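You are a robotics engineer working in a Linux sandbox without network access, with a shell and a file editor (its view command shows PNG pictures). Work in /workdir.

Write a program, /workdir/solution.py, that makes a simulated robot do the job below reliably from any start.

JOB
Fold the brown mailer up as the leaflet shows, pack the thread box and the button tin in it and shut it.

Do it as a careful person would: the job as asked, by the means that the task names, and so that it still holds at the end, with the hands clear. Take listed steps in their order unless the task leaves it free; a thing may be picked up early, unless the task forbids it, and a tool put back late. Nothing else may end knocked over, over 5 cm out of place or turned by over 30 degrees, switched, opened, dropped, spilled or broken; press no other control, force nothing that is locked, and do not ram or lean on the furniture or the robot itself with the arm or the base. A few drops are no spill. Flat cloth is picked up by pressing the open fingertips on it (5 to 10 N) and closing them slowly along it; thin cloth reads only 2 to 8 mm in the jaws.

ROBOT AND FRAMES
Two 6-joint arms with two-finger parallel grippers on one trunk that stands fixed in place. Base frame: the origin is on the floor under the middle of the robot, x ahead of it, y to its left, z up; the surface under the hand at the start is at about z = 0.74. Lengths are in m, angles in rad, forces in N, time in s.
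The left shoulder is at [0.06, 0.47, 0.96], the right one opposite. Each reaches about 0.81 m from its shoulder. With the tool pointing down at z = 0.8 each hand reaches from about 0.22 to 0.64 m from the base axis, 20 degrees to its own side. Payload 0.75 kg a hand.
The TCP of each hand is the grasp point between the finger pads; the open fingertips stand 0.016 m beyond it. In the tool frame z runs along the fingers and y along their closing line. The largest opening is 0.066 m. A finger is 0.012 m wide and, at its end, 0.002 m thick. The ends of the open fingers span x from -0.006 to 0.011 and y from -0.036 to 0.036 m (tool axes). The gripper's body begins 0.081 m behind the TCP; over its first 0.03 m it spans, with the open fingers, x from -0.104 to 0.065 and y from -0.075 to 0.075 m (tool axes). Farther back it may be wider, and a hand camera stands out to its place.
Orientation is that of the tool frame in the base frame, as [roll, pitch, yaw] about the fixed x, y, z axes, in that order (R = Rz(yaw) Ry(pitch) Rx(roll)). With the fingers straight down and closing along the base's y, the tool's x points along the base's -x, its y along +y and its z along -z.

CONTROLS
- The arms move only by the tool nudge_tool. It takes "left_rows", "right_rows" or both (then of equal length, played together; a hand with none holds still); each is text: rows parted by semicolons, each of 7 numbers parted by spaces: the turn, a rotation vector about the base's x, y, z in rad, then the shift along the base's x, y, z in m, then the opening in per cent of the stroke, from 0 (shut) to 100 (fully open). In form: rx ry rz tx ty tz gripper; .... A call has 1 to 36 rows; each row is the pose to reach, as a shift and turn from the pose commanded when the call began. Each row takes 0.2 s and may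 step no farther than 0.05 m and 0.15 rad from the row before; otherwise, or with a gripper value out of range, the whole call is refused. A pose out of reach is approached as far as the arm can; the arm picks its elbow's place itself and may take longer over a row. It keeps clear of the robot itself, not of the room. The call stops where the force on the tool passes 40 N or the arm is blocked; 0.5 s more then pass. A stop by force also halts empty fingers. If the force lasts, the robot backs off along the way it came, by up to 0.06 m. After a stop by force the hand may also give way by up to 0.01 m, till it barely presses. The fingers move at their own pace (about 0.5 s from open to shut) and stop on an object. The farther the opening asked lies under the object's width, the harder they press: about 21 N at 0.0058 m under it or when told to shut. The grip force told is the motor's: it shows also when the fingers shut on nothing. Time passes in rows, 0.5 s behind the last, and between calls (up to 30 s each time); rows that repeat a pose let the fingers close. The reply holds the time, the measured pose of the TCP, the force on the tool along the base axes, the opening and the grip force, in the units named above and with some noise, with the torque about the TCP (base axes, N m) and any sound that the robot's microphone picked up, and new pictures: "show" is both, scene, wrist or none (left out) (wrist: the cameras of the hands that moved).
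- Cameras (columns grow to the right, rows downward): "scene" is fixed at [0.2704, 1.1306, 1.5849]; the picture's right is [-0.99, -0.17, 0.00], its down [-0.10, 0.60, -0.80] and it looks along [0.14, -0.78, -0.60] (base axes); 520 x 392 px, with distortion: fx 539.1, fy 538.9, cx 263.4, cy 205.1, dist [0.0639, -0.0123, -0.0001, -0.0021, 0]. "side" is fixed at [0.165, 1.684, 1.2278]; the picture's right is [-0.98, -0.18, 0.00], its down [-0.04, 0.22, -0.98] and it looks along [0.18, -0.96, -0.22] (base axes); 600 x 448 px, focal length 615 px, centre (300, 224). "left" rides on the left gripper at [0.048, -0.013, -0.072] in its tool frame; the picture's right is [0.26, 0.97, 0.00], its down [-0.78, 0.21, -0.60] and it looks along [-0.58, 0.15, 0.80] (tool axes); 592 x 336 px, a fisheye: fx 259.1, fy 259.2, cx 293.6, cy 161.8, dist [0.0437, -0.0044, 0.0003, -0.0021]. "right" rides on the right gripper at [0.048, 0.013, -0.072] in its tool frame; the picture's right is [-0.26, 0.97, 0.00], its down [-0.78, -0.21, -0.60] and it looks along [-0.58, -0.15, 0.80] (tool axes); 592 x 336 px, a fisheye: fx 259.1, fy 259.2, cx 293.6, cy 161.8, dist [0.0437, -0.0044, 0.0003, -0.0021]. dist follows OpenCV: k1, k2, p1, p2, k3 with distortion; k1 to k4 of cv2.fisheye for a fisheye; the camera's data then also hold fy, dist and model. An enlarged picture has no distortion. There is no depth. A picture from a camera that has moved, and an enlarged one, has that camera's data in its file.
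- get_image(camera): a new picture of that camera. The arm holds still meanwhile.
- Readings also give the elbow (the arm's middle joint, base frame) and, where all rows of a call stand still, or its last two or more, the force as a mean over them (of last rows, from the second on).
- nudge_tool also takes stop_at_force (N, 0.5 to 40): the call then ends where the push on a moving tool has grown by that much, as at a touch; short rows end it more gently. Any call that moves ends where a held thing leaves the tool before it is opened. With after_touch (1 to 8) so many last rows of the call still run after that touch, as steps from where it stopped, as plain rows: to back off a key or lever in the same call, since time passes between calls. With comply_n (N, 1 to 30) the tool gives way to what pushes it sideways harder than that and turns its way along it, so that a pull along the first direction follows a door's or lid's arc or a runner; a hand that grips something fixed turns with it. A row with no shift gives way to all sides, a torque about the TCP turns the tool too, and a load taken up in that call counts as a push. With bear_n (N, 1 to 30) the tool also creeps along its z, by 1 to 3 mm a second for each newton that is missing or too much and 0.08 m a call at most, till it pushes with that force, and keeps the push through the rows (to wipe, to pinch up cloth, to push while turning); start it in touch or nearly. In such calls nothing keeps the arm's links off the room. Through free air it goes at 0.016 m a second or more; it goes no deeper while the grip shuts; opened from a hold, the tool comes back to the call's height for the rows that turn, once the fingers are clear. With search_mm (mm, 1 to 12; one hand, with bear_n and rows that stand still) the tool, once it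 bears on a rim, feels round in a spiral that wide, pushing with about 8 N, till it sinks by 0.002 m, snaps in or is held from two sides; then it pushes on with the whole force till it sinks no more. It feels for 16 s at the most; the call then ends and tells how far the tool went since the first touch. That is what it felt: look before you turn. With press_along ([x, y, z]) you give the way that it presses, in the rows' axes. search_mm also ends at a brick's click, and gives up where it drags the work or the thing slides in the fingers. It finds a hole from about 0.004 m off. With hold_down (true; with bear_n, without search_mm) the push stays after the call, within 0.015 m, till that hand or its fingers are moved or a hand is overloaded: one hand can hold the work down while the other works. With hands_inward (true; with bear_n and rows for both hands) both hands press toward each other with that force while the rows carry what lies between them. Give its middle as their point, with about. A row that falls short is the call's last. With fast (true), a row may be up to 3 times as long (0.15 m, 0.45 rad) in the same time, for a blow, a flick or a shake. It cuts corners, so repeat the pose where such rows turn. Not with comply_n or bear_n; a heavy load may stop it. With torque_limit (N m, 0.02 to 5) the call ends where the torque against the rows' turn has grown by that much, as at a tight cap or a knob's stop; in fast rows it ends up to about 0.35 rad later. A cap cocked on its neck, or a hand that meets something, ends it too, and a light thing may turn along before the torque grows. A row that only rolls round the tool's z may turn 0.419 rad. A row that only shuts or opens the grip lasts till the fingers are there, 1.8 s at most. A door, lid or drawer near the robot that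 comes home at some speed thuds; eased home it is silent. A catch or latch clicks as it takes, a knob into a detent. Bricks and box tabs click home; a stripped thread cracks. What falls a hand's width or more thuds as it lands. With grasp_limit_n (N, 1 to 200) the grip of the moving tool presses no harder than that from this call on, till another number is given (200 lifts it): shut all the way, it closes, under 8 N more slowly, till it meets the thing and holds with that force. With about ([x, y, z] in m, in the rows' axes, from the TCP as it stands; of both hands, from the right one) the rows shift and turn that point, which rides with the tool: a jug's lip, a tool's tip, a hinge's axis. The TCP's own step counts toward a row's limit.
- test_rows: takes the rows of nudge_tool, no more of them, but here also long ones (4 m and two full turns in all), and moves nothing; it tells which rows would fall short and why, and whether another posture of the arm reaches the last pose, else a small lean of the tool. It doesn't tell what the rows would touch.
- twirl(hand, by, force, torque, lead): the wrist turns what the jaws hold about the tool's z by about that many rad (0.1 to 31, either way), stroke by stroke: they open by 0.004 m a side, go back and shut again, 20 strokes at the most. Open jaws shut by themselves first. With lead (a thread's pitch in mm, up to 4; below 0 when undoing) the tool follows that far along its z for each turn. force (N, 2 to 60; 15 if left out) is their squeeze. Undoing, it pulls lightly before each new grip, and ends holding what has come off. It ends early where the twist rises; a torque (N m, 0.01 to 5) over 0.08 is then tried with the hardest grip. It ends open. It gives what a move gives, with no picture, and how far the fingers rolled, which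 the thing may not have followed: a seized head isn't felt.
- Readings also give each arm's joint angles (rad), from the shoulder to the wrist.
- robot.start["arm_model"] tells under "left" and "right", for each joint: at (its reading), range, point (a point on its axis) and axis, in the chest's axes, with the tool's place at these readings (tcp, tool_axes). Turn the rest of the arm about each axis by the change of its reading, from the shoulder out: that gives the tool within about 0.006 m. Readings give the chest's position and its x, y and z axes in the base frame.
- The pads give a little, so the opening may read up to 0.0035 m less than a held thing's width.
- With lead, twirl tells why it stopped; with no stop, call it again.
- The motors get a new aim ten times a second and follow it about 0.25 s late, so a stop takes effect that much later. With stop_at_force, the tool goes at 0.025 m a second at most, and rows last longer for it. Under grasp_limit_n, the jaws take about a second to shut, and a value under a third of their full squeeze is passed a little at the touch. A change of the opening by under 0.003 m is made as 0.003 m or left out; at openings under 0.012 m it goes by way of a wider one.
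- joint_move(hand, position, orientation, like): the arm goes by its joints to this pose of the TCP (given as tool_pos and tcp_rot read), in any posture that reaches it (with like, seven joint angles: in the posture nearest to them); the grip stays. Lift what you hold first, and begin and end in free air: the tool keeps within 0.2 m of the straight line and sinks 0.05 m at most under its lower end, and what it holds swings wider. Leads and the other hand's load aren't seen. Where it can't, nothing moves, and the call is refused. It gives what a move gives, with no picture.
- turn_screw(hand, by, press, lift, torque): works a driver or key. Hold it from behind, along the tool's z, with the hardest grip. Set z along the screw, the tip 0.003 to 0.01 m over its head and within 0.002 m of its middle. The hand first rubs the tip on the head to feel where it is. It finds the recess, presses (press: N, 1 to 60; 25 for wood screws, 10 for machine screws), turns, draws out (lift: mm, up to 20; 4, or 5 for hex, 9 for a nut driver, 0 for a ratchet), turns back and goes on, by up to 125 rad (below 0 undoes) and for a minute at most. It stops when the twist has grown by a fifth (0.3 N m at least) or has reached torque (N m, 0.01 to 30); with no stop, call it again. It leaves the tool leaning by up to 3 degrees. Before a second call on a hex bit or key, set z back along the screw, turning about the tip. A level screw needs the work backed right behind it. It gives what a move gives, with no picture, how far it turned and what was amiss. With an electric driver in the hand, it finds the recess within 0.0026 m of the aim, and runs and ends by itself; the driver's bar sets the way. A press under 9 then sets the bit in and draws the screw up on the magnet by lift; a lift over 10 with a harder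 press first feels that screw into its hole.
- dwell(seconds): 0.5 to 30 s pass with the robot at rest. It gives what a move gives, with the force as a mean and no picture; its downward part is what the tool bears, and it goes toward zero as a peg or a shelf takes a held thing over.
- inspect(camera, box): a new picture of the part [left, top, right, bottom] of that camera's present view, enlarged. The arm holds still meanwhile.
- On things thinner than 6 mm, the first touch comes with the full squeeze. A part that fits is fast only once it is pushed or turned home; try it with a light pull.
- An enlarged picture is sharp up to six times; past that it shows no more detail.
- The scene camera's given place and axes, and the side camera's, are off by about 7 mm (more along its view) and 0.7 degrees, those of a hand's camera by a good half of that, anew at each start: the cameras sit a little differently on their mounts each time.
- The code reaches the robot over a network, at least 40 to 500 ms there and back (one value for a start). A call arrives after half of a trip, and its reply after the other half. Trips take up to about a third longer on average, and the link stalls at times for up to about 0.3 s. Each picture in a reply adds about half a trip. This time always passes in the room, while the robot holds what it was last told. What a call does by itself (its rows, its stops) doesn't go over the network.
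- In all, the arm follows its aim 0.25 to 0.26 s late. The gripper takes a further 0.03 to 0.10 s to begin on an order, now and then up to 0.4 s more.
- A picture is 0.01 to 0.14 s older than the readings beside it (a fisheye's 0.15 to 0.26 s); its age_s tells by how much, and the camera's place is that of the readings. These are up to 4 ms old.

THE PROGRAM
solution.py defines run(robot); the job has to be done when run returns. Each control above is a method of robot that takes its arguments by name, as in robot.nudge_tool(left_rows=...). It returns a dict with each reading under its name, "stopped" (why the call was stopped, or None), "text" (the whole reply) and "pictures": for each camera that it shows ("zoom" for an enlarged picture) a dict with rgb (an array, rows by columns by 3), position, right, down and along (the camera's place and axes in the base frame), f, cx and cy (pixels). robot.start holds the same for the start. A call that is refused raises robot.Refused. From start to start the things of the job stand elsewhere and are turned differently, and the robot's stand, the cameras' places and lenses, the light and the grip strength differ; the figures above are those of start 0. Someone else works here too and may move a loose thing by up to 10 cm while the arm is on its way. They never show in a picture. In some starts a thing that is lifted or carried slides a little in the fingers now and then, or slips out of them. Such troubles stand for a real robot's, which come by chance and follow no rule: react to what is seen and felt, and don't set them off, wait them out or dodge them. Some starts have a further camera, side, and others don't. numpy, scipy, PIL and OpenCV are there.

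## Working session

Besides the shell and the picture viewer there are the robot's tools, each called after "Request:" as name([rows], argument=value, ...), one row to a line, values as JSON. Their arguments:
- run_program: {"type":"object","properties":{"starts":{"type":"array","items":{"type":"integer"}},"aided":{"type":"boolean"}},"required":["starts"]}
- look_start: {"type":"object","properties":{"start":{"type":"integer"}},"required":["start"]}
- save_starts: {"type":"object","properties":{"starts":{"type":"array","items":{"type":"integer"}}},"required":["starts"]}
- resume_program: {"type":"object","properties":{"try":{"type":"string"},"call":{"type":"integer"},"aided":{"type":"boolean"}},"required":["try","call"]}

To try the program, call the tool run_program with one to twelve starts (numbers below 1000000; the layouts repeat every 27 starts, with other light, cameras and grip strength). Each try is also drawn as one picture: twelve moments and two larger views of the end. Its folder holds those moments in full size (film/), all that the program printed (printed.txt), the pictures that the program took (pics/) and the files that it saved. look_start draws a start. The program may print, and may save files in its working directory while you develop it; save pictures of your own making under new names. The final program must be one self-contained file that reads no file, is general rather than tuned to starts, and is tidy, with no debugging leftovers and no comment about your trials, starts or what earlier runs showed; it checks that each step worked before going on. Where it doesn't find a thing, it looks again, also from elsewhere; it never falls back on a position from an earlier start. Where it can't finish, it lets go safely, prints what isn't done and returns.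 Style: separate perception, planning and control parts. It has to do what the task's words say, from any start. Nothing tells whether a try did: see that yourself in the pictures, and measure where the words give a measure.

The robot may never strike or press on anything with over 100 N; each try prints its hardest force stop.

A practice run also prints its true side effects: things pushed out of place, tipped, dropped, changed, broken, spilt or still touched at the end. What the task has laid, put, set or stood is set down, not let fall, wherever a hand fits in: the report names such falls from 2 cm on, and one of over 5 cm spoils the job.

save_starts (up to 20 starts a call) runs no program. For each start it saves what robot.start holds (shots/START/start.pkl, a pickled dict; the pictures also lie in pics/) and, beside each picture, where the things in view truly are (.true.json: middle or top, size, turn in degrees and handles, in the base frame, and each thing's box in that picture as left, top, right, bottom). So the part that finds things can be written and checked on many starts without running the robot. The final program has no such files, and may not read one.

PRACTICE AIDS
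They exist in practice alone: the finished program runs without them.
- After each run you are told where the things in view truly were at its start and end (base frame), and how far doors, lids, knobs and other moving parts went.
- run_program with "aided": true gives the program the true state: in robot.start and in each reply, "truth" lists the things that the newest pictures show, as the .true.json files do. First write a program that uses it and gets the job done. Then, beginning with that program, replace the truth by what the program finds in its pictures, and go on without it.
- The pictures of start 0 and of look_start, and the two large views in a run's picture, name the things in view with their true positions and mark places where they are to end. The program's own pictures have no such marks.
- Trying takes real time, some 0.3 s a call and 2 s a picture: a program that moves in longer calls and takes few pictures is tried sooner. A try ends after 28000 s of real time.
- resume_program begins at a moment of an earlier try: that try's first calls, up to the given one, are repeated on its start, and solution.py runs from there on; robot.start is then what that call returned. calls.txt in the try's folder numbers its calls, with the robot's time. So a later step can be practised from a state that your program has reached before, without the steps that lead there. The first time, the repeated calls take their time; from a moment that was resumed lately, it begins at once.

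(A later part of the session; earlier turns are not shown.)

Request:
run_program(starts=[217,227,230,236,243,248,250,255,261,266,269,272], aided=true)

```text
start 217: the program ran to its end; ended at 995 s after 482 calls; force stops 0; side effects: none; picture: runs/086_start217/film.png
truly, at the start (base frame, m): brown mailer middle [0.313, 0.189, 0.741], turned -86.0 degrees; thread box middle [0.367, -0.094, 0.753], turned -76.0 degrees; brown mailer inside top [0.317, 0.19, 0.743], turned -86.0 degrees; button tin middle [0.286, -0.119, 0.752], turned -62.0 degrees; brown mailer left lid wing middle [0.466, 0.3, 0.741], turned to 0.0 degrees (shut 90.0, open 0.0); brown mailer left back ear middle [0.384, 0.303, 0.741], turned to 0.0 degrees (shut 90.0, open 0.0); goods tray middle [0.329, -0.106, 0.746], turned -72.0 degrees; brown mailer right inner wall middle [0.327, 0.007, 0.741], turned to -0.0 degrees (shut 90.0, open 0.0); brown mailer right wall top middle [0.325, 0.039, 0.741], turned to -0.0 degrees (shut 90.0, open 0.0); brown mailer lid middle [0.473, 0.202, 0.741], turned to -0.0 degrees (shut 90.0, open 0.0); brown mailer left wall top middle [0.301, 0.34, 0.741], turned to -0.0 degrees (shut 90.0, open 0.0); brown mailer left outer wall middle [0.304, 0.307, 0.741], turned to -0.0 degrees (shut 90.0, open 0.0); brown mailer left inner wall middle [0.299, 0.372, 0.741], turned to -0.0 degrees (shut 90.0, open 0.0); brown mailer back wall middle [0.394, 0.196, 0.741], turned to -0.0 degrees (shut 90.0, open 0.0); brown mailer right outer wall middle [0.322, 0.072, 0.741], turned to -0.0 degrees (shut 90.0, open 0.0); brown mailer right front ear middle [0.242, 0.076, 0.741], turned to -0.0 degrees (shut 90.0, open 0.0)
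truly, at the end (base frame, m): brown mailer middle [0.347, 0.086, 0.741], turned -88.0 degrees; thread box middle [0.35, 0.132, 0.752], turned 170.0 degrees; brown mailer inside top [0.351, 0.087, 0.743], turned -88.0 degrees; button tin middle [0.35, 0.063, 0.751], turned -149.0 degrees; brown mailer left wall top middle [0.343, 0.172, 0.8], turned to 92.4 degrees (shut 90.0, open 0.0); brown mailer left outer wall middle [0.343, 0.175, 0.771], turned to 89.5 degrees (shut 90.0, open 0.0); brown mailer left lid wing middle [0.345, 0.164, 0.777], turned to 89.0 degrees (shut 90.0, open 0.0); brown mailer left inner wall middle [0.343, 0.168, 0.772], turned to 86.9 degrees (shut 90.0, open 0.0); brown mailer left back ear middle [0.372, 0.173, 0.769], turned to 89.5 degrees (shut 90.0, open 0.0); brown mailer left front ear middle [0.314, 0.17, 0.77], turned to 89.4 degrees (shut 90.0, open 0.0); brown mailer lid middle [0.347, 0.086, 0.798], turned to 91.4 degrees (shut 90.0, open 0.0); brown mailer back wall middle [0.398, 0.089, 0.771], turned to 91.3 degrees (shut 90.0, open 0.0); brown mailer front wall middle [0.295, 0.084, 0.771], turned to 89.2 degrees (shut 90.0, open 0.0); brown mailer tuck flap middle [0.298, 0.084, 0.77], turned to 88.2 degrees (shut 90.0, open 0.0); goods tray middle [0.328, -0.106, 0.746], turned -72.0 degrees; yellow t-shirt middle [0.633, -0.351, 0.772], its own corners (two of the hem, then the upper outer ends) [[0.554, -0.355, 0.741], [0.626, -0.347, 0.741], [0.682, -0.449, 0.741], [0.578, -0.274, 0.741]], the middle of its top edge [0.717, -0.373, 0.745], 21% lying open
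truly, parts that move: brown mailer left lid wing turns from 90 (shut) to 0 (open) degrees: 0 at the start, -1.2 to 148.4 on the way, 89 at the end; brown mailer left back ear turns from 90 (shut) to 0 (open) degrees: 0 at the start, -35.3 to 157 on the way, 89.5 at the end; brown mailer right inner wall turns from 90 (shut) to 0 (open) degrees: -0 at the start, -0 to 111.3 on the way, 85.2 at the end; brown mailer right wall top turns from 90 (shut) to 0 (open) degrees: -0 at the start, -0 to 98.2 on the way, 94.1 at the end; brown mailer lid turns from 90 (shut) to 0 (open) degrees: -0 at the start, -3.1 to 91.4 on the way, 91.4 at the end; brown mailer left wall top turns from 90 (shut) to 0 (open) degrees: -0 at the start, -0 to 98.3 on the way, 92.4 at the end; brown mailer left outer wall turns from 90 (shut) to 0 (open) degrees: -0 at the start, -0 to 90.5 on the way, 89.5 at the end; brown mailer left inner wall turns from 90 (shut) to 0 (open) degrees: -0 at the start, -0.1 to 110 on the way, 86.9 at the end
step 20 DONE

start 227: the program ran to its end; ended at 1005 s after 526 calls; force stops 0; side effects: none; picture: runs/086_start227/film.png
truly, at the start (base frame, m): brown mailer middle [0.342, 0.087, 0.741], turned -76.0 degrees; thread box middle [0.528, -0.209, 0.753], turned -62.0 degrees; brown mailer inside top [0.346, 0.088, 0.743], turned -76.0 degrees; button tin middle [0.455, -0.254, 0.752], turned -48.0 degrees; brown mailer right inner wall middle [0.387, -0.09, 0.741], turned to -0.0 degrees (shut 90.0, open 0.0); goods tray middle [0.494, -0.23, 0.746], turned -58.0 degrees; brown mailer right wall top middle [0.379, -0.059, 0.741], turned to -0.0 degrees (shut 90.0, open 0.0); brown mailer back wall middle [0.421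, 0.107, 0.741], turned to -0.0 degrees (shut 90.0, open 0.0); brown mailer front wall middle [0.264, 0.067, 0.741], turned to 0.0 degrees (shut 90.0, open 0.0); brown mailer right outer wall middle [0.371, -0.027, 0.741], turned to -0.0 degrees (shut 90.0, open 0.0); brown mailer right back ear middle [0.446, 0.002, 0.741], turned to 0.0 degrees (shut 90.0, open 0.0); brown mailer right front ear middle [0.291, -0.037, 0.741], turned to -0.0 degrees (shut 90.0, open 0.0); brown mailer left outer wall middle [0.313, 0.201, 0.741], turned to -0.0 degrees (shut 90.0, open 0.0); brown mailer left back ear middle [0.393, 0.211, 0.741], turned to 0.0 degrees (shut 90.0, open 0.0); brown mailer left front ear middle [0.238, 0.171, 0.741], turned to -0.0 degrees (shut 90.0, open 0.0); brown mailer lid middle [0.498, 0.127, 0.741], turned to -0.0 degrees (shut 90.0, open 0.0)
truly, at the end (base frame, m): brown mailer middle [0.351, 0.1, 0.741], turned -88.0 degrees; thread box middle [0.355, 0.145, 0.752], turned 169.0 degrees; brown mailer inside top [0.355, 0.1, 0.743], turned -88.0 degrees; button tin middle [0.355, 0.08, 0.751], turned -40.0 degrees; brown mailer left wall top middle [0.349, 0.185, 0.801], turned to 84.5 degrees (shut 90.0, open 0.0); brown mailer left outer wall middle [0.349, 0.188, 0.771], turned to 89.5 degrees (shut 90.0, open 0.0); brown mailer left lid wing middle [0.35, 0.177, 0.777], turned to 89.0 degrees (shut 90.0, open 0.0); brown mailer left inner wall middle [0.349, 0.181, 0.772], turned to 94.7 degrees (shut 90.0, open 0.0); brown mailer left front ear middle [0.319, 0.184, 0.77], turned to 89.4 degrees (shut 90.0, open 0.0); brown mailer left back ear middle [0.377, 0.186, 0.769], turned to 89.5 degrees (shut 90.0, open 0.0); brown mailer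 lid middle [0.351, 0.1, 0.798], turned to 91.4 degrees (shut 90.0, open 0.0); goods tray middle [0.493, -0.23, 0.746], turned -58.0 degrees; brown mailer front wall middle [0.299, 0.098, 0.771], turned to 89.1 degrees (shut 90.0, open 0.0); brown mailer tuck flap middle [0.302, 0.098, 0.77], turned to 88.2 degrees (shut 90.0, open 0.0); brown mailer back wall middle [0.402, 0.101, 0.771], turned to 91.3 degrees (shut 90.0, open 0.0); brown mailer right wall top middle [0.353, 0.015, 0.801], turned to 84.3 degrees (shut 90.0, open 0.0)
truly, parts that move: brown mailer right inner wall turns from 90 (shut) to 0 (open) degrees: -0 at the start, -0 to 112.1 on the way, 95 at the end; brown mailer right wall top turns from 90 (shut) to 0 (open) degrees: -0 at the start, -0 to 97.9 on the way, 84.3 at the end; brown mailer back wall turns from 90 (shut) to 0 (open) degrees: -0 at the start, -0 to 149.2 on the way, 91.3 at the end; brown mailer front wall turns from 90 (shut) to 0 (open) degrees: 0 at the start, 0 to 145.3 on the way, 89.1 at the end; brown mailer right outer wall turns from 90 (shut) to 0 (open) degrees: -0 at the start, -0 to 90.4 on the way, 89.6 at the end; brown mailer right back ear turns from 90 (shut) to 0 (open) degrees: 0 at the start, -31.3 to 160.1 on the way, 89.5 at the end; brown mailer right front ear turns from 90 (shut) to 0 (open) degrees: -0 at the start, -19.7 to 144.3 on the way, 89.4 at the end; brown mailer left outer wall turns from 90 (shut) to 0 (open) degrees: -0 at the start, -0 to 90.4 on the way, 89.5 at the end
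step 20 DONE

start 230: the program ran to its end; ended at 1076 s after 482 calls; force stops 0; side effects: none; picture: runs/086_start230/film.png
truly, at the start (base frame, m): brown mailer middle [0.296, 0.182, 0.741], turned -72.0 degrees; thread box middle [0.334, -0.167, 0.753], turned 41.0 degrees; brown mailer inside top [0.3, 0.184, 0.743], turned -72.0 degrees; button tin middle [0.393, -0.228, 0.752], turned 55.0 degrees; goods tray middle [0.362, -0.196, 0.746], turned 45.0 degrees; brown mailer back wall middle [0.373, 0.208, 0.741], turned to -0.0 degrees (shut 90.0, open 0.0); brown mailer right outer wall middle [0.333, 0.07, 0.741], turned to -0.0 degrees (shut 90.0, open 0.0); brown mailer front wall middle [0.219, 0.157, 0.741], turned to 0.0 degrees (shut 90.0, open 0.0); brown mailer right back ear middle [0.405, 0.106, 0.741], turned to 0.0 degrees (shut 90.0, open 0.0); brown mailer right inner wall middle [0.354, 0.009, 0.741], turned to -0.0 degrees (shut 90.0, open 0.0); brown mailer right front ear middle [0.254, 0.055, 0.741], turned to -0.0 degrees (shut 90.0, open 0.0); brown mailer right wall top middle [0.344, 0.039, 0.741], turned to -0.0 degrees (shut 90.0, open 0.0); brown mailer left outer wall middle [0.259, 0.294, 0.741], turned to -0.0 degrees (shut 90.0, open 0.0); brown mailer lid middle [0.448, 0.233, 0.741], turned to -0.0 degrees (shut 90.0, open 0.0); brown mailer left back ear middle [0.337, 0.309, 0.741], turned to 0.0 degrees (shut 90.0, open 0.0); brown mailer right lid wing middle [0.48, 0.14, 0.741], turned to 0.0 degrees (shut 90.0, open 0.0)
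truly, at the end (base frame, m): brown mailer middle [0.349, 0.087, 0.741], turned -86.0 degrees; thread box middle [0.352, 0.135, 0.752], turned 176.0 degrees; brown mailer inside top [0.353, 0.088, 0.743], turned -86.0 degrees; button tin middle [0.355, 0.062, 0.751], turned -41.0 degrees; brown mailer left wall top middle [0.343, 0.172, 0.8], turned to 93.6 degrees (shut 90.0, open 0.0); brown mailer left outer wall middle [0.343, 0.176, 0.771], turned to 89.5 degrees (shut 90.0, open 0.0); brown mailer left lid wing middle [0.345, 0.165, 0.777], turned to 89.0 degrees (shut 90.0, open 0.0); brown mailer left back ear middle [0.371, 0.174, 0.769], turned to 89.5 degrees (shut 90.0, open 0.0); brown mailer left inner wall middle [0.343, 0.169, 0.771], turned to 85.7 degrees (shut 90.0, open 0.0); brown mailer left front ear middle [0.314, 0.17, 0.77], turned to 89.4 degrees (shut 90.0, open 0.0); goods tray middle [0.362, -0.196, 0.746], turned 45.0 degrees; brown mailer lid middle [0.349, 0.087, 0.798], turned to 91.4 degrees (shut 90.0, open 0.0); brown mailer back wall middle [0.399, 0.091, 0.771], turned to 91.3 degrees (shut 90.0, open 0.0); brown mailer front wall middle [0.297, 0.084, 0.771], turned to 89.1 degrees (shut 90.0, open 0.0); brown mailer tuck flap middle [0.3, 0.084, 0.77], turned to 88.2 degrees (shut 90.0, open 0.0); yellow t-shirt middle [0.633, -0.401, 0.772], its own corners (two of the hem, then the upper outer ends) [[0.554, -0.405, 0.741], [0.626, -0.397, 0.741], [0.682, -0.499, 0.741], [0.578, -0.324, 0.741]], the middle of its top edge [0.717, -0.423, 0.745], 21% lying open
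truly, parts that move: brown mailer back wall turns from 90 (shut) to 0 (open) degrees: -0 at the start, -0 to 149.9 on the way, 91.3 at the end; brown mailer right outer wall turns from 90 (shut) to 0 (open) degrees: -0 at the start, -0 to 90.4 on the way, 89.5 at the end; brown mailer front wall turns from 90 (shut) to 0 (open) degrees: 0 at the start, 0 to 145.7 on the way, 89.1 at the end; brown mailer right back ear turns from 90 (shut) to 0 (open) degrees: 0 at the start, -34.2 to 156 on the way, 89.5 at the end; brown mailer right inner wall turns from 90 (shut) to 0 (open) degrees: -0 at the start, -0 to 111 on the way, 85.4 at the end; brown mailer right front ear turns from 90 (shut) to 0 (open) degrees: -0 at the start, -21 to 149 on the way, 89.4 at the end; brown mailer right wall top turns from 90 (shut) to 0 (open) degrees: -0 at the start, -0 to 98.3 on the way, 93.9 at the end; brown mailer left outer wall turns from 90 (shut) to 0 (open) degrees: -0 at the start, -0 to 90.5 on the way, 89.5 at the end
step 20 DONE

start 236: the program ran to its end; ended at 967 s after 466 calls; force stops 0; side effects: none; picture: runs/086_start236/film.png
truly, at the start (base frame, m): brown mailer middle [0.335, 0.095, 0.741], turned -80.0 degrees; thread box middle [0.421, -0.202, 0.753], turned 24.0 degrees; brown mailer inside top [0.339, 0.095, 0.743], turned -80.0 degrees; button tin middle [0.461, -0.277, 0.752], turned 38.0 degrees; goods tray middle [0.44, -0.238, 0.746], turned 28.0 degrees; brown mailer back wall middle [0.415, 0.109, 0.741], turned to -0.0 degrees (shut 90.0, open 0.0); brown mailer front wall middle [0.256, 0.08, 0.741], turned to -0.0 degrees (shut 90.0, open 0.0); brown mailer right outer wall middle [0.356, -0.022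, 0.741], turned to -0.0 degrees (shut 90.0, open 0.0); brown mailer left outer wall middle [0.314, 0.211, 0.741], turned to -0.0 degrees (shut 90.0, open 0.0); brown mailer right back ear middle [0.432, 0.003, 0.741], turned to 0.0 degrees (shut 90.0, open 0.0); brown mailer right front ear middle [0.276, -0.025, 0.741], turned to -0.0 degrees (shut 90.0, open 0.0); brown mailer left back ear middle [0.394, 0.214, 0.741], turned to 0.0 degrees (shut 90.0, open 0.0); brown mailer left front ear middle [0.238, 0.186, 0.741], turned to -0.0 degrees (shut 90.0, open 0.0); brown mailer right wall top middle [0.362, -0.054, 0.741], turned to -0.0 degrees (shut 90.0, open 0.0); brown mailer left wall top middle [0.308, 0.243, 0.741], turned to -0.0 degrees (shut 90.0, open 0.0); brown mailer lid middle [0.493, 0.123, 0.741], turned to -0.0 degrees (shut 90.0, open 0.0)
truly, at the end (base frame, m): brown mailer middle [0.35, 0.093, 0.741], turned -89.0 degrees; thread box middle [0.35, 0.141, 0.752], turned 174.0 degrees; brown mailer inside top [0.354, 0.093, 0.743], turned -89.0 degrees; button tin middle [0.353, 0.074, 0.751], turned 43.0 degrees; brown mailer left wall top middle [0.348, 0.178, 0.8], turned to 94.0 degrees (shut 90.0, open 0.0); brown mailer left outer wall middle [0.348, 0.182, 0.771], turned to 89.6 degrees (shut 90.0, open 0.0); brown mailer left lid wing middle [0.349, 0.171, 0.777], turned to 89.0 degrees (shut 90.0, open 0.0); brown mailer left inner wall middle [0.348, 0.174, 0.771], turned to 85.3 degrees (shut 90.0, open 0.0); brown mailer left front ear middle [0.318, 0.178, 0.77], turned to 89.4 degrees (shut 90.0, open 0.0); brown mailer left back ear middle [0.376, 0.179, 0.769], turned to 89.5 degrees (shut 90.0, open 0.0); goods tray middle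 [0.44, -0.238, 0.746], turned 28.0 degrees; brown mailer lid middle [0.35, 0.093, 0.798], turned to 91.4 degrees (shut 90.0, open 0.0); brown mailer back wall middle [0.4, 0.094, 0.771], turned to 91.3 degrees (shut 90.0, open 0.0); brown mailer front wall middle [0.298, 0.092, 0.771], turned to 89.1 degrees (shut 90.0, open 0.0); brown mailer tuck flap middle [0.301, 0.092, 0.77], turned to 88.2 degrees (shut 90.0, open 0.0); brown mailer right wall top middle [0.352, 0.008, 0.801], turned to 86.4 degrees (shut 90.0, open 0.0)
truly, parts that move: brown mailer back wall turns from 90 (shut) to 0 (open) degrees: -0 at the start, -0 to 152 on the way, 91.3 at the end; brown mailer front wall turns from 90 (shut) to 0 (open) degrees: -0 at the start, -0 to 142.6 on the way, 89.1 at the end; brown mailer right outer wall turns from 90 (shut) to 0 (open) degrees: -0 at the start, -0 to 90.4 on the way, 89.5 at the end; brown mailer left outer wall turns from 90 (shut) to 0 (open) degrees: -0 at the start, -0 to 90.4 on the way, 89.6 at the end; brown mailer right back ear turns from 90 (shut) to 0 (open) degrees: 0 at the start, -42.7 to 156.4 on the way, 89.5 at the end; brown mailer right front ear turns from 90 (shut) to 0 (open) degrees: -0 at the start, -12.8 to 147.4 on the way, 89.4 at the end; brown mailer left back ear turns from 90 (shut) to 0 (open) degrees: 0 at the start, -42.7 to 153.7 on the way, 89.5 at the end; brown mailer left front ear turns from 90 (shut) to 0 (open) degrees: -0 at the start, -12.8 to 157.9 on the way, 89.4 at the end
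step 20 DONE

start 243: the program ran to its end; ended at 903 s after 481 calls; force stops 0; side effects: none; picture: runs/086_start243/film.png
truly, at the start (base frame, m): brown mailer middle [0.354, 0.161, 0.741], turned -71.0 degrees; thread box middle [0.363, -0.202, 0.753], turned 123.0 degrees; brown mailer inside top [0.357, 0.163, 0.743], turned -71.0 degrees; button tin middle [0.431, -0.151, 0.752], turned 137.0 degrees; brown mailer back wall middle [0.43, 0.187, 0.741], turned to -0.0 degrees (shut 90.0, open 0.0); goods tray middle [0.395, -0.178, 0.746], turned 127.0 degrees; brown mailer left outer wall middle [0.316, 0.273, 0.741], turned to -0.0 degrees (shut 90.0, open 0.0); brown mailer left back ear middle [0.394, 0.289, 0.741], turned to 0.0 degrees (shut 90.0, open 0.0); brown mailer front wall middle [0.277, 0.135, 0.741], turned to 0.0 degrees (shut 90.0, open 0.0); brown mailer left wall top middle [0.305, 0.304, 0.741], turned to -0.0 degrees (shut 90.0, open 0.0); brown mailer left front ear middle [0.244, 0.237, 0.741], turned to -0.0 degrees (shut 90.0, open 0.0); brown mailer lid middle [0.506, 0.213, 0.741], turned to -0.0 degrees (shut 90.0, open 0.0); brown mailer right inner wall middle [0.412, -0.012, 0.741], turned to -0.0 degrees (shut 90.0, open 0.0); brown mailer left inner wall middle [0.295, 0.334, 0.741], turned to -0.0 degrees (shut 90.0, open 0.0); brown mailer left lid wing middle [0.474, 0.306, 0.741], turned to 0.0 degrees (shut 90.0, open 0.0); brown mailer right back ear middle [0.463, 0.085, 0.741], turned to 0.0 degrees (shut 90.0, open 0.0)
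truly, at the end (base frame, m): brown mailer middle [0.345, 0.083, 0.741], turned -84.0 degrees; thread box middle [0.346, 0.125, 0.752], turned -5.0 degrees; brown mailer inside top [0.349, 0.083, 0.743], turned -84.0 degrees; button tin middle [0.349, 0.055, 0.751], turned 144.0 degrees; brown mailer left wall top middle [0.336, 0.167, 0.8], turned to 94.2 degrees (shut 90.0, open 0.0); brown mailer left outer wall middle [0.336, 0.171, 0.771], turned to 89.6 degrees (shut 90.0, open 0.0); brown mailer left lid wing middle [0.338, 0.16, 0.777], turned to 89.1 degrees (shut 90.0, open 0.0); brown mailer left back ear middle [0.365, 0.17, 0.769], turned to 89.5 degrees (shut 90.0, open 0.0); brown mailer left inner wall middle [0.337, 0.164, 0.771], turned to 85.1 degrees (shut 90.0, open 0.0); brown mailer left front ear middle [0.307, 0.164, 0.77], turned to 89.4 degrees (shut 90.0, open 0.0); goods tray middle [0.395, -0.178, 0.746], turned 127.0 degrees; brown mailer lid middle [0.345, 0.083, 0.798], turned to 91.4 degrees (shut 90.0, open 0.0); brown mailer back wall middle [0.395, 0.088, 0.771], turned to 91.3 degrees (shut 90.0, open 0.0); brown mailer tuck flap middle [0.296, 0.078, 0.77], turned to 88.2 degrees (shut 90.0, open 0.0); brown mailer front wall middle [0.293, 0.077, 0.771], turned to 89.1 degrees (shut 90.0, open 0.0); brown mailer right wall top middle [0.353, -0.002, 0.8], turned to 93.5 degrees (shut 90.0, open 0.0)
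truly, parts that move: brown mailer back wall turns from 90 (shut) to 0 (open) degrees: -0 at the start, -0 to 150.8 on the way, 91.3 at the end; brown mailer left outer wall turns from 90 (shut) to 0 (open) degrees: -0 at the start, -0 to 90.5 on the way, 89.6 at the end; brown mailer left back ear turns from 90 (shut) to 0 (open) degrees: 0 at the start, -37.6 to 158.6 on the way, 89.5 at the end; brown mailer front wall turns from 90 (shut) to 0 (open) degrees: 0 at the start, 0 to 144.3 on the way, 89.1 at the end; brown mailer left wall top turns from 90 (shut) to 0 (open) degrees: -0 at the start, -0 to 95.8 on the way, 94.2 at the end; brown mailer left front ear turns from 90 (shut) to 0 (open) degrees: -0 at the start, -17.2 to 161.9 on the way, 89.4 at the end; brown mailer lid turns from 90 (shut) to 0 (open) degrees: -0 at the start, -3.2 to 91.4 on the way, 91.4 at the end; brown mailer right inner wall turns from 90 (shut) to 0 (open) degrees: -0 at the start, -0 to 111.5 on the way, 85.8 at the end
step 20 DONE

start 248: the program ran to its end; ended at 1117 s after 477 calls; force stops 0; side effects: none; picture: runs/086_start248/film.png
truly, at the start (base frame, m): brown mailer middle [0.3, 0.077, 0.741], turned -78.0 degrees; thread box middle [0.407, -0.258, 0.753], turned -83.0 degrees; brown mailer inside top [0.304, 0.078, 0.743], turned -78.0 degrees; button tin middle [0.323, -0.274, 0.752], turned -69.0 degrees; goods tray middle [0.367, -0.265, 0.746], turned -79.0 degrees; brown mailer back wall middle [0.379, 0.095, 0.741], turned to -0.0 degrees (shut 90.0, open 0.0); brown mailer left back ear middle [0.354, 0.199, 0.741], turned to 0.0 degrees (shut 90.0, open 0.0); brown mailer left outer wall middle [0.274, 0.193, 0.741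], turned to -0.0 degrees (shut 90.0, open 0.0); yellow t-shirt middle [0.633, -0.451, 0.772], its own corners (two of the hem, then the upper outer ends) [[0.554, -0.455, 0.741], [0.626, -0.447, 0.741], [0.682, -0.549, 0.741], [0.578, -0.374, 0.741]], the middle of its top edge [0.717, -0.473, 0.745], 21% lying open; brown mailer lid middle [0.456, 0.112, 0.741], turned to -0.0 degrees (shut 90.0, open 0.0); brown mailer front wall middle [0.221, 0.06, 0.741], turned to 0.0 degrees (shut 90.0, open 0.0); brown mailer left wall top middle [0.267, 0.225, 0.741], turned to -0.0 degrees (shut 90.0, open 0.0); brown mailer right back ear middle [0.401, -0.01, 0.741], turned to 0.0 degrees (shut 90.0, open 0.0); brown mailer left lid wing middle [0.435, 0.208, 0.741], turned to 0.0 degrees (shut 90.0, open 0.0); brown mailer left front ear middle [0.199, 0.165, 0.741], turned to -0.0 degrees (shut 90.0, open 0.0); brown mailer right outer wall middle [0.325, -0.038, 0.741], turned to -0.0 degrees (shut 90.0, open 0.0)
truly, at the end (base frame, m): brown mailer middle [0.352, 0.081, 0.741], turned -88.0 degrees; thread box middle [0.356, 0.127, 0.752], turned 172.0 degrees; brown mailer inside top [0.356, 0.081, 0.743], turned -88.0 degrees; button tin middle [0.359, 0.059, 0.751], turned -155.0 degrees; brown mailer left wall top middle [0.348, 0.166, 0.8], turned to 93.6 degrees (shut 90.0, open 0.0); goods tray middle [0.367, -0.265, 0.746], turned -79.0 degrees; brown mailer left outer wall middle [0.348, 0.169, 0.771], turned to 89.5 degrees (shut 90.0, open 0.0); brown mailer left lid wing middle [0.35, 0.158, 0.777], turned to 89.0 degrees (shut 90.0, open 0.0); brown mailer left inner wall middle [0.348, 0.162, 0.771], turned to 85.7 degrees (shut 90.0, open 0.0);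 brown mailer left back ear middle [0.377, 0.167, 0.769], turned to 89.5 degrees (shut 90.0, open 0.0); brown mailer left front ear middle [0.319, 0.165, 0.77], turned to 89.4 degrees (shut 90.0, open 0.0); brown mailer lid middle [0.352, 0.081, 0.798], turned to 91.4 degrees (shut 90.0, open 0.0); brown mailer back wall middle [0.402, 0.083, 0.771], turned to 91.3 degrees (shut 90.0, open 0.0); brown mailer front wall middle [0.3, 0.079, 0.771], turned to 89.1 degrees (shut 90.0, open 0.0); brown mailer tuck flap middle [0.303, 0.079, 0.77], turned to 88.2 degrees (shut 90.0, open 0.0); brown mailer right wall top middle [0.355, -0.004, 0.8], turned to 91.7 degrees (shut 90.0, open 0.0)
truly, parts that move: brown mailer back wall turns from 90 (shut) to 0 (open) degrees: -0 at the start, -0 to 149.2 on the way, 91.3 at the end; brown mailer left back ear turns from 90 (shut) to 0 (open) degrees: 0 at the start, -31.4 to 156.8 on the way, 89.5 at the end; brown mailer left outer wall turns from 90 (shut) to 0 (open) degrees: -0 at the start, -0 to 90.5 on the way, 89.5 at the end; brown mailer lid turns from 90 (shut) to 0 (open) degrees: -0 at the start, -2.7 to 91.4 on the way, 91.4 at the end; brown mailer front wall turns from 90 (shut) to 0 (open) degrees: 0 at the start, 0 to 146.6 on the way, 89.1 at the end; brown mailer left wall top turns from 90 (shut) to 0 (open) degrees: -0 at the start, -0 to 99.1 on the way, 93.6 at the end; brown mailer right back ear turns from 90 (shut) to 0 (open) degrees: 0 at the start, -31.4 to 156.3 on the way, 89.5 at the end; brown mailer left lid wing turns from 90 (shut) to 0 (open) degrees: 0 at the start, 0 to 149.3 on the way, 89 at the end
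step 20 DONE

start 250: the program ran to its end; ended at 1027 s after 510 calls; force stops 1, the hardest at 40 N; side effects: none; picture: runs/086_start250/film.png
truly, at the start (base frame, m): brown mailer middle [0.328, 0.25, 0.741], turned -79.0 degrees; thread box middle [0.426, -0.107, 0.753], turned 51.0 degrees; brown mailer inside top [0.332, 0.251, 0.743], turned -79.0 degrees; button tin middle [0.496, -0.156, 0.752], turned 65.0 degrees; brown mailer right inner wall middle [0.363, 0.071, 0.741], turned to -0.0 degrees (shut 90.0, open 0.0); goods tray middle [0.459, -0.13, 0.746], turned 55.0 degrees; brown mailer right wall top middle [0.357, 0.102, 0.741], turned to -0.0 degrees (shut 90.0, open 0.0); brown mailer right outer wall middle [0.351, 0.134, 0.741], turned to -0.0 degrees (shut 90.0, open 0.0); brown mailer right front ear middle [0.27, 0.13, 0.741], turned to -0.0 degrees (shut 90.0, open 0.0); brown mailer back wall middle [0.408, 0.266, 0.741], turned to -0.0 degrees (shut 90.0, open 0.0); brown mailer front wall middle [0.249, 0.235, 0.741], turned to 0.0 degrees (shut 90.0, open 0.0); brown mailer left outer wall middle [0.306, 0.366, 0.741], turned to -0.0 degrees (shut 90.0, open 0.0); brown mailer right back ear middle [0.427, 0.16, 0.741], turned to 0.0 degrees (shut 90.0, open 0.0); brown mailer left back ear middle [0.386, 0.371, 0.741], turned to 0.0 degrees (shut 90.0, open 0.0); brown mailer left front ear middle [0.23, 0.341, 0.741], turned to -0.0 degrees (shut 90.0, open 0.0); brown mailer lid middle [0.486, 0.281, 0.741], turned to -0.0 degrees (shut 90.0, open 0.0)
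truly, at the end (base frame, m): brown mailer middle [0.345, 0.084, 0.741], turned -87.0 degrees; thread box middle [0.348, 0.131, 0.752], turned 173.0 degrees; brown mailer inside top [0.349, 0.084, 0.743], turned -87.0 degrees; button tin middle [0.35, 0.066, 0.751], turned 76.0 degrees; brown mailer left wall top middle [0.341, 0.169, 0.8], turned to 90.6 degrees (shut 90.0, open 0.0); brown mailer left outer wall middle [0.341, 0.172, 0.771], turned to 89.5 degrees (shut 90.0, open 0.0); brown mailer left lid wing middle [0.342, 0.161, 0.777], turned to 89.0 degrees (shut 90.0, open 0.0); brown mailer left inner wall middle [0.341, 0.165, 0.772], turned to 88.7 degrees (shut 90.0, open 0.0); brown mailer left back ear middle [0.369, 0.171, 0.769], turned to 89.5 degrees (shut 90.0, open 0.0); brown mailer left front ear middle [0.312, 0.167, 0.77], turned to 89.4 degrees (shut 90.0, open 0.0); brown mailer lid middle [0.346, 0.084, 0.798], turned to 91.4 degrees (shut 90.0, open 0.0); brown mailer back wall middle [0.396, 0.087, 0.771], turned to 91.3 degrees (shut 90.0, open 0.0); brown mailer tuck flap middle [0.297, 0.081, 0.77], turned to 88.2 degrees (shut 90.0, open 0.0); brown mailer front wall middle [0.294, 0.081, 0.771], turned to 89.1 degrees (shut 90.0, open 0.0); goods tray middle [0.457, -0.131, 0.746], turned 57.0 degrees; yellow t-shirt middle [0.633, -0.351, 0.772], its own corners (two of the hem, then the upper outer ends) [[0.554, -0.355, 0.741], [0.626, -0.347, 0.741], [0.682, -0.449, 0.741], [0.578, -0.274, 0.741]], the middle of its top edge [0.717, -0.373, 0.745], 21% lying open
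truly, parts that move: brown mailer right inner wall turns from 90 (shut) to 0 (open) degrees: -0 at the start, -0 to 113.9 on the way, 88.7 at the end; brown mailer right wall top turns from 90 (shut) to 0 (open) degrees: -0 at the start, -0 to 98.2 on the way, 90.6 at the end; brown mailer right outer wall turns from 90 (shut) to 0 (open) degrees: -0 at the start, -0 to 90.4 on the way, 89.5 at the end; brown mailer right front ear turns from 90 (shut) to 0 (open) degrees: -0 at the start, -25 to 144.6 on the way, 89.4 at the end; brown mailer back wall turns from 90 (shut) to 0 (open) degrees: -0 at the start, -0 to 152.4 on the way, 91.3 at the end; brown mailer front wall turns from 90 (shut) to 0 (open) degrees: 0 at the start, 0 to 147.2 on the way, 89.1 at the end; brown mailer left outer wall turns from 90 (shut) to 0 (open) degrees: -0 at the start, -0 to 90.5 on the way, 89.5 at the end; brown mailer right back ear turns from 90 (shut) to 0 (open) degrees: 0 at the start, -44.3 to 154.6 on the way, 89.5 at the end
step 20 DONE

start 255: the program ran to its end; ended at 927 s after 505 calls; force stops 0; side effects: none; picture: runs/086_start255/film.png
truly, at the start (base frame, m): brown mailer middle [0.401, 0.162, 0.741], turned -75.0 degrees; thread box middle [0.439, -0.202, 0.753], turned 7.0 degrees; brown mailer inside top [0.404, 0.163, 0.743], turned -75.0 degrees; button tin middle [0.456, -0.285, 0.752], turned 21.0 degrees; brown mailer front wall middle [0.323, 0.141, 0.741], turned to 0.0 degrees (shut 90.0, open 0.0); brown mailer right front ear middle [0.352, 0.037, 0.741], turned to -0.0 degrees (shut 90.0, open 0.0); brown mailer right outer wall middle [0.431, 0.048, 0.741], turned to -0.0 degrees (shut 90.0, open 0.0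); brown mailer right wall top middle [0.44, 0.016, 0.741], turned to -0.0 degrees (shut 90.0, open 0.0); brown mailer left front ear middle [0.296, 0.245, 0.741], turned to -0.0 degrees (shut 90.0, open 0.0); brown mailer back wall middle [0.479, 0.183, 0.741], turned to -0.0 degrees (shut 90.0, open 0.0); brown mailer right inner wall middle [0.448, -0.015, 0.741], turned to -0.0 degrees (shut 90.0, open 0.0); brown mailer left outer wall middle [0.37, 0.276, 0.741], turned to -0.0 degrees (shut 90.0, open 0.0); brown mailer right back ear middle [0.505, 0.079, 0.741], turned to 0.0 degrees (shut 90.0, open 0.0); brown mailer left wall top middle [0.361, 0.307, 0.741], turned to -0.0 degrees (shut 90.0, open 0.0); brown mailer left back ear middle [0.449, 0.286, 0.741], turned to 0.0 degrees (shut 90.0, open 0.0); brown mailer left inner wall middle [0.353, 0.338, 0.741], turned to -0.0 degrees (shut 90.0, open 0.0)
truly, at the end (base frame, m): brown mailer middle [0.369, 0.093, 0.741], turned -90.0 degrees; thread box middle [0.374, 0.139, 0.752], turned -12.0 degrees; brown mailer inside top [0.373, 0.093, 0.743], turned -90.0 degrees; button tin middle [0.373, 0.073, 0.751], turned 20.0 degrees; brown mailer left wall top middle [0.369, 0.178, 0.801], turned to 82.1 degrees (shut 90.0, open 0.0); brown mailer left outer wall middle [0.369, 0.182, 0.771], turned to 89.6 degrees (shut 90.0, open 0.0); brown mailer left lid wing middle [0.37, 0.17, 0.777], turned to 89.0 degrees (shut 90.0, open 0.0); brown mailer left front ear middle [0.339, 0.178, 0.77], turned to 89.5 degrees (shut 90.0, open 0.0); brown mailer left inner wall middle [0.369, 0.175, 0.773], turned to 97.1 degrees (shut 90.0, open 0.0); brown mailer left back ear middle [0.397, 0.178, 0.769], turned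 to 89.5 degrees (shut 90.0, open 0.0); goods tray middle [0.447, -0.241, 0.746], turned 11.0 degrees; brown mailer lid middle [0.369, 0.093, 0.798], turned to 91.4 degrees (shut 90.0, open 0.0); brown mailer front wall middle [0.317, 0.093, 0.771], turned to 89.1 degrees (shut 90.0, open 0.0); brown mailer tuck flap middle [0.32, 0.093, 0.77], turned to 88.2 degrees (shut 90.0, open 0.0); brown mailer back wall middle [0.419, 0.093, 0.771], turned to 91.3 degrees (shut 90.0, open 0.0); brown mailer right wall top middle [0.368, 0.008, 0.801], turned to 83.8 degrees (shut 90.0, open 0.0)
truly, parts that move: brown mailer front wall turns from 90 (shut) to 0 (open) degrees: 0 at the start, 0 to 144 on the way, 89.1 at the end; brown mailer right front ear turns from 90 (shut) to 0 (open) degrees: -0 at the start, -16.3 to 137.6 on the way, 89.4 at the end; brown mailer right outer wall turns from 90 (shut) to 0 (open) degrees: -0 at the start, -0.1 to 90.4 on the way, 89.6 at the end; brown mailer right wall top turns from 90 (shut) to 0 (open) degrees: -0 at the start, -0 to 98.2 on the way, 83.8 at the end; brown mailer left front ear turns from 90 (shut) to 0 (open) degrees: -0 at the start, -16.3 to 161.5 on the way, 89.5 at the end; brown mailer back wall turns from 90 (shut) to 0 (open) degrees: -0 at the start, -0 to 151.4 on the way, 91.3 at the end; brown mailer right inner wall turns from 90 (shut) to 0 (open) degrees: -0 at the start, -0 to 110.4 on the way, 95.5 at the end; brown mailer left outer wall turns from 90 (shut) to 0 (open) degrees: -0 at the start, -0 to 90.5 on the way, 89.6 at the end
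step 20 DONE

start 261: the program ran to its end; ended at 943 s after 498 calls; force stops 0; side effects: none; picture: runs/086_start261/film.png
truly, at the start (base frame, m): brown mailer middle [0.372, 0.097, 0.741], turned -76.0 degrees; thread box middle [0.411, -0.338, 0.753], turned 167.0 degrees; brown mailer inside top [0.376, 0.098, 0.743], turned -76.0 degrees; button tin middle [0.424, -0.254, 0.752], turned -179.0 degrees; goods tray middle [0.417, -0.298, 0.746], turned 171.0 degrees; brown mailer front wall middle [0.294, 0.077, 0.741], turned to 0.0 degrees (shut 90.0, open 0.0); brown mailer right inner wall middle [0.416, -0.081, 0.741], turned to -0.0 degrees (shut 90.0, open 0.0); brown mailer left front ear middle [0.269, 0.182, 0.741], turned to -0.0 degrees (shut 90.0, open 0.0); brown mailer right wall top middle [0.408, -0.05, 0.741], turned to -0.0 degrees (shut 90.0, open 0.0); brown mailer right front ear middle [0.321, -0.027, 0.741], turned to -0.0 degrees (shut 90.0, open 0.0); brown mailer left outer wall middle [0.344, 0.211, 0.741], turned to -0.0 degrees (shut 90.0, open 0.0); brown mailer right outer wall middle [0.4, -0.018, 0.741], turned to -0.0 degrees (shut 90.0, open 0.0); brown mailer left wall top middle [0.336, 0.243, 0.741], turned to -0.0 degrees (shut 90.0, open 0.0); brown mailer back wall middle [0.451, 0.116, 0.741], turned to -0.0 degrees (shut 90.0, open 0.0); brown mailer left inner wall middle [0.328, 0.274, 0.741], turned to -0.0 degrees (shut 90.0, open 0.0); brown mailer left back ear middle [0.423, 0.22, 0.741], turned to 0.0 degrees (shut 90.0, open 0.0)
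truly, at the end (base frame, m): brown mailer middle [0.364, 0.078, 0.741], turned -88.0 degrees; thread box middle [0.367, 0.121, 0.752], turned 166.0 degrees; brown mailer inside top [0.368, 0.078, 0.743], turned -88.0 degrees; button tin middle [0.369, 0.052, 0.751], turned -179.0 degrees; brown mailer left wall top middle [0.361, 0.163, 0.8], turned to 92.6 degrees (shut 90.0, open 0.0); goods tray middle [0.417, -0.298, 0.746], turned 171.0 degrees; brown mailer left outer wall middle [0.361, 0.166, 0.771], turned to 89.5 degrees (shut 90.0, open 0.0); brown mailer left lid wing middle [0.363, 0.155, 0.777], turned to 89.0 degrees (shut 90.0, open 0.0); brown mailer left inner wall middle [0.361, 0.159, 0.772], turned to 86.7 degrees (shut 90.0, open 0.0); brown mailer left front ear middle [0.332, 0.162, 0.77], turned to 89.4 degrees (shut 90.0, open 0.0); brown mailer left back ear middle [0.39, 0.164, 0.769], turned to 89.5 degrees (shut 90.0, open 0.0); brown mailer lid middle [0.365, 0.078, 0.798], turned to 91.4 degrees (shut 90.0, open 0.0); brown mailer front wall middle [0.313, 0.076, 0.771], turned to 89.1 degrees (shut 90.0, open 0.0); brown mailer tuck flap middle [0.316, 0.076, 0.77], turned to 88.2 degrees (shut 90.0, open 0.0); brown mailer back wall middle [0.415, 0.08, 0.771], turned to 91.3 degrees (shut 90.0, open 0.0); brown mailer right wall top middle [0.368, -0.007, 0.801], turned to 84.7 degrees (shut 90.0, open 0.0)
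truly, parts that move: brown mailer front wall turns from 90 (shut) to 0 (open) degrees: 0 at the start, 0 to 143.2 on the way, 89.1 at the end; brown mailer right inner wall turns from 90 (shut) to 0 (open) degrees: -0 at the start, -0 to 112.3 on the way, 94.6 at the end; brown mailer left front ear turns from 90 (shut) to 0 (open) degrees: -0 at the start, -14.1 to 157.9 on the way, 89.4 at the end; brown mailer right wall top turns from 90 (shut) to 0 (open) degrees: -0 at the start, -0 to 98 on the way, 84.7 at the end; brown mailer right front ear turns from 90 (shut) to 0 (open) degrees: -0 at the start, -14.1 to 145.6 on the way, 89.4 at the end; brown mailer left outer wall turns from 90 (shut) to 0 (open) degrees: -0 at the start, -0 to 90.4 on the way, 89.5 at the end; brown mailer right outer wall turns from 90 (shut) to 0 (open) degrees: -0 at the start, -0 to 90.4 on the way, 89.5 at the end; brown mailer left wall top turns from 90 (shut) to 0 (open) degrees: -0 at the start, -0 to 98.4 on the way, 92.6 at the end
step 20 DONE

start 266: the program ran to its end; ended at 999 s after 543 calls; force stops 1, the hardest at 41 N; side effects: none; picture: runs/086_start266/film.png
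truly, at the start (base frame, m): brown mailer middle [0.25, 0.172, 0.741], turned -102.0 degrees; thread box middle [0.335, -0.087, 0.753], turned 9.0 degrees; brown mailer inside top [0.254, 0.171, 0.743], turned -102.0 degrees; button tin middle [0.354, -0.17, 0.752], turned 23.0 degrees; goods tray middle [0.344, -0.126, 0.746], turned 13.0 degrees; brown mailer left back ear middle [0.351, 0.26, 0.741], turned to 0.0 degrees (shut 90.0, open 0.0); brown mailer back wall middle [0.33, 0.155, 0.741], turned to -0.0 degrees (shut 90.0, open 0.0); brown mailer left lid wing middle [0.428, 0.235, 0.741], turned to 0.0 degrees (shut 90.0, open 0.0); brown mailer lid middle [0.407, 0.138, 0.741], turned to -0.0 degrees (shut 90.0, open 0.0); brown mailer right lid wing middle [0.387, 0.042, 0.741], turned to 0.0 degrees (shut 90.0, open 0.0); brown mailer right back ear middle [0.306, 0.05, 0.741], turned to 0.0 degrees (shut 90.0, open 0.0); brown mailer right inner wall middle [0.212, -0.007, 0.741], turned to -0.0 degrees (shut 90.0, open 0.0); brown mailer left outer wall middle [0.275, 0.287, 0.741], turned to -0.0 degrees (shut 90.0, open 0.0); brown mailer right wall top middle [0.219, 0.024, 0.741], turned to -0.0 degrees (shut 90.0, open 0.0); brown mailer left wall top middle [0.282, 0.319, 0.741], turned to -0.0 degrees (shut 90.0, open 0.0); brown mailer tuck flap middle [0.481, 0.123, 0.741], turned to -0.0 degrees (shut 90.0, open 0.0)
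truly, at the end (base frame, m): brown mailer middle [0.346, 0.093, 0.741], turned -88.0 degrees; thread box middle [0.35, 0.141, 0.752], turned -7.0 degrees; brown mailer inside top [0.35, 0.094, 0.743], turned -88.0 degrees; button tin middle [0.35, 0.069, 0.751], turned 23.0 degrees; brown mailer left wall top middle [0.343, 0.179, 0.8], turned to 93.6 degrees (shut 90.0, open 0.0); brown mailer left outer wall middle [0.343, 0.182, 0.771], turned to 89.5 degrees (shut 90.0, open 0.0); brown mailer left lid wing middle [0.344, 0.171, 0.777], turned to 89.0 degrees (shut 90.0, open 0.0); brown mailer left inner wall middle [0.343, 0.175, 0.771], turned to 85.7 degrees (shut 90.0, open 0.0); brown mailer left back ear middle [0.371, 0.179, 0.769], turned to 89.5 degrees (shut 90.0, open 0.0); brown mailer left front ear middle [0.314, 0.178, 0.77], turned to 89.4 degrees (shut 90.0, open 0.0); brown mailer lid middle [0.346, 0.093, 0.798], turned to 91.4 degrees (shut 90.0, open 0.0); goods tray middle [0.344, -0.126, 0.746], turned 13.0 degrees; yellow t-shirt middle [0.583, -0.401, 0.772], its own corners (two of the hem, then the upper outer ends) [[0.504, -0.405, 0.741], [0.576, -0.397, 0.741], [0.632, -0.499, 0.741], [0.528, -0.324, 0.741]], the middle of its top edge [0.667, -0.423, 0.745], 21% lying open; brown mailer back wall middle [0.397, 0.095, 0.771], turned to 91.3 degrees (shut 90.0, open 0.0); brown mailer front wall middle [0.294, 0.092, 0.771], turned to 89.1 degrees (shut 90.0, open 0.0); brown mailer tuck flap middle [0.297, 0.092, 0.77], turned to 88.2 degrees (shut 90.0, open 0.0)
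truly, parts that move: brown mailer left back ear turns from 90 (shut) to 0 (open) degrees: 0 at the start, -31.2 to 160.7 on the way, 89.5 at the end; brown mailer back wall turns from 90 (shut) to 0 (open) degrees: -0 at the start, -0 to 149.2 on the way, 91.3 at the end; brown mailer left lid wing turns from 90 (shut) to 0 (open) degrees: 0 at the start, -1.1 to 151.2 on the way, 89 at the end; brown mailer lid turns from 90 (shut) to 0 (open) degrees: -0 at the start, -2.5 to 91.4 on the way, 91.4 at the end; brown mailer right lid wing turns from 90 (shut) to 0 (open) degrees: 0 at the start, -12.9 to 150.2 on the way, 89 at the end; brown mailer right back ear turns from 90 (shut) to 0 (open) degrees: 0 at the start, -31.2 to 154.5 on the way, 89.5 at the end; brown mailer right inner wall turns from 90 (shut) to 0 (open) degrees: -0 at the start, -0 to 110.2 on the way, 89.7 at the end; brown mailer left outer wall turns from 90 (shut) to 0 (open) degrees: -0 at the start, -0 to 90.5 on the way, 89.5 at the end
step 20 DONE

start 269: the program ran to its end; ended at 808 s after 397 calls; force stops 0; side effects: none; picture: runs/086_start269/film.png
truly, at the start (base frame, m): brown mailer middle [0.393, 0.046, 0.741], turned -72.0 degrees; thread box middle [0.39, -0.247, 0.753], turned 54.0 degrees; brown mailer inside top [0.397, 0.048, 0.743], turned -72.0 degrees; button tin middle [0.462, -0.292, 0.752], turned 68.0 degrees; goods tray middle [0.424, -0.268, 0.746], turned 58.0 degrees; brown mailer front wall middle [0.317, 0.021, 0.741], turned to 0.0 degrees (shut 90.0, open 0.0); brown mailer left front ear middle [0.285, 0.124, 0.741], turned to -0.0 degrees (shut 90.0, open 0.0); brown mailer left outer wall middle [0.357, 0.159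, 0.741], turned to -0.0 degrees (shut 90.0, open 0.0); brown mailer left wall top middle [0.347, 0.19, 0.741], turned to -0.0 degrees (shut 90.0, open 0.0); brown mailer back wall middle [0.471, 0.071, 0.741], turned to -0.0 degrees (shut 90.0, open 0.0); brown mailer left back ear middle [0.436, 0.173, 0.741], turned to 0.0 degrees (shut 90.0, open 0.0); brown mailer left inner wall middle [0.337, 0.22, 0.741], turned to -0.0 degrees (shut 90.0, open 0.0); brown mailer right inner wall middle [0.45, -0.127, 0.741], turned to -0.0 degrees (shut 90.0, open 0.0); brown mailer right front ear middle [0.351, -0.08, 0.741], turned to -0.0 degrees (shut 90.0, open 0.0); brown mailer right outer wall middle [0.43, -0.066, 0.741], turned to -0.0 degrees (shut 90.0, open 0.0); brown mailer right wall top middle [0.44, -0.097, 0.741], turned to -0.0 degrees (shut 90.0, open 0.0)
truly, at the end (base frame, m): brown mailer middle [0.35, 0.097, 0.741], turned -89.0 degrees; thread box middle [0.39, -0.247, 0.753], turned 54.0 degrees; brown mailer inside top [0.354, 0.097, 0.743], turned -89.0 degrees; button tin middle [0.462, -0.292, 0.752], turned 68.0 degrees; brown mailer left lid wing middle [0.398, 0.196, 0.851], turned to 7.5 degrees (shut 90.0, open 0.0); brown mailer tuck flap middle [0.403, 0.098, 0.926], turned to -0.0 degrees (shut 90.0, open 0.0); brown mailer left inner wall middle [0.347, 0.279, 0.743], turned to 0.3 degrees (shut 90.0, open 0.0); brown mailer left wall top middle [0.347, 0.248, 0.742], turned to 0.5 degrees (shut 90.0, open 0.0); brown mailer left front ear middle [0.319, 0.179, 0.77], turned to 94.5 degrees (shut 90.0, open 0.0); brown mailer left back ear middle [0.378, 0.182, 0.77], turned to 89.8 degrees (shut 90.0, open 0.0); goods tray middle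 [0.424, -0.268, 0.746], turned 58.0 degrees; brown mailer left outer wall middle [0.348, 0.215, 0.742], turned to 0.8 degrees (shut 90.0, open 0.0); brown mailer lid middle [0.403, 0.098, 0.85], turned to 1.0 degrees (shut 90.0, open 0.0); brown mailer front wall middle [0.298, 0.096, 0.771], turned to 88.8 degrees (shut 90.0, open 0.0); brown mailer back wall middle [0.402, 0.098, 0.771], turned to 88.9 degrees (shut 90.0, open 0.0); brown mailer right lid wing middle [0.405, -0.001, 0.851], turned to -1.1 degrees (shut 90.0, open 0.0)
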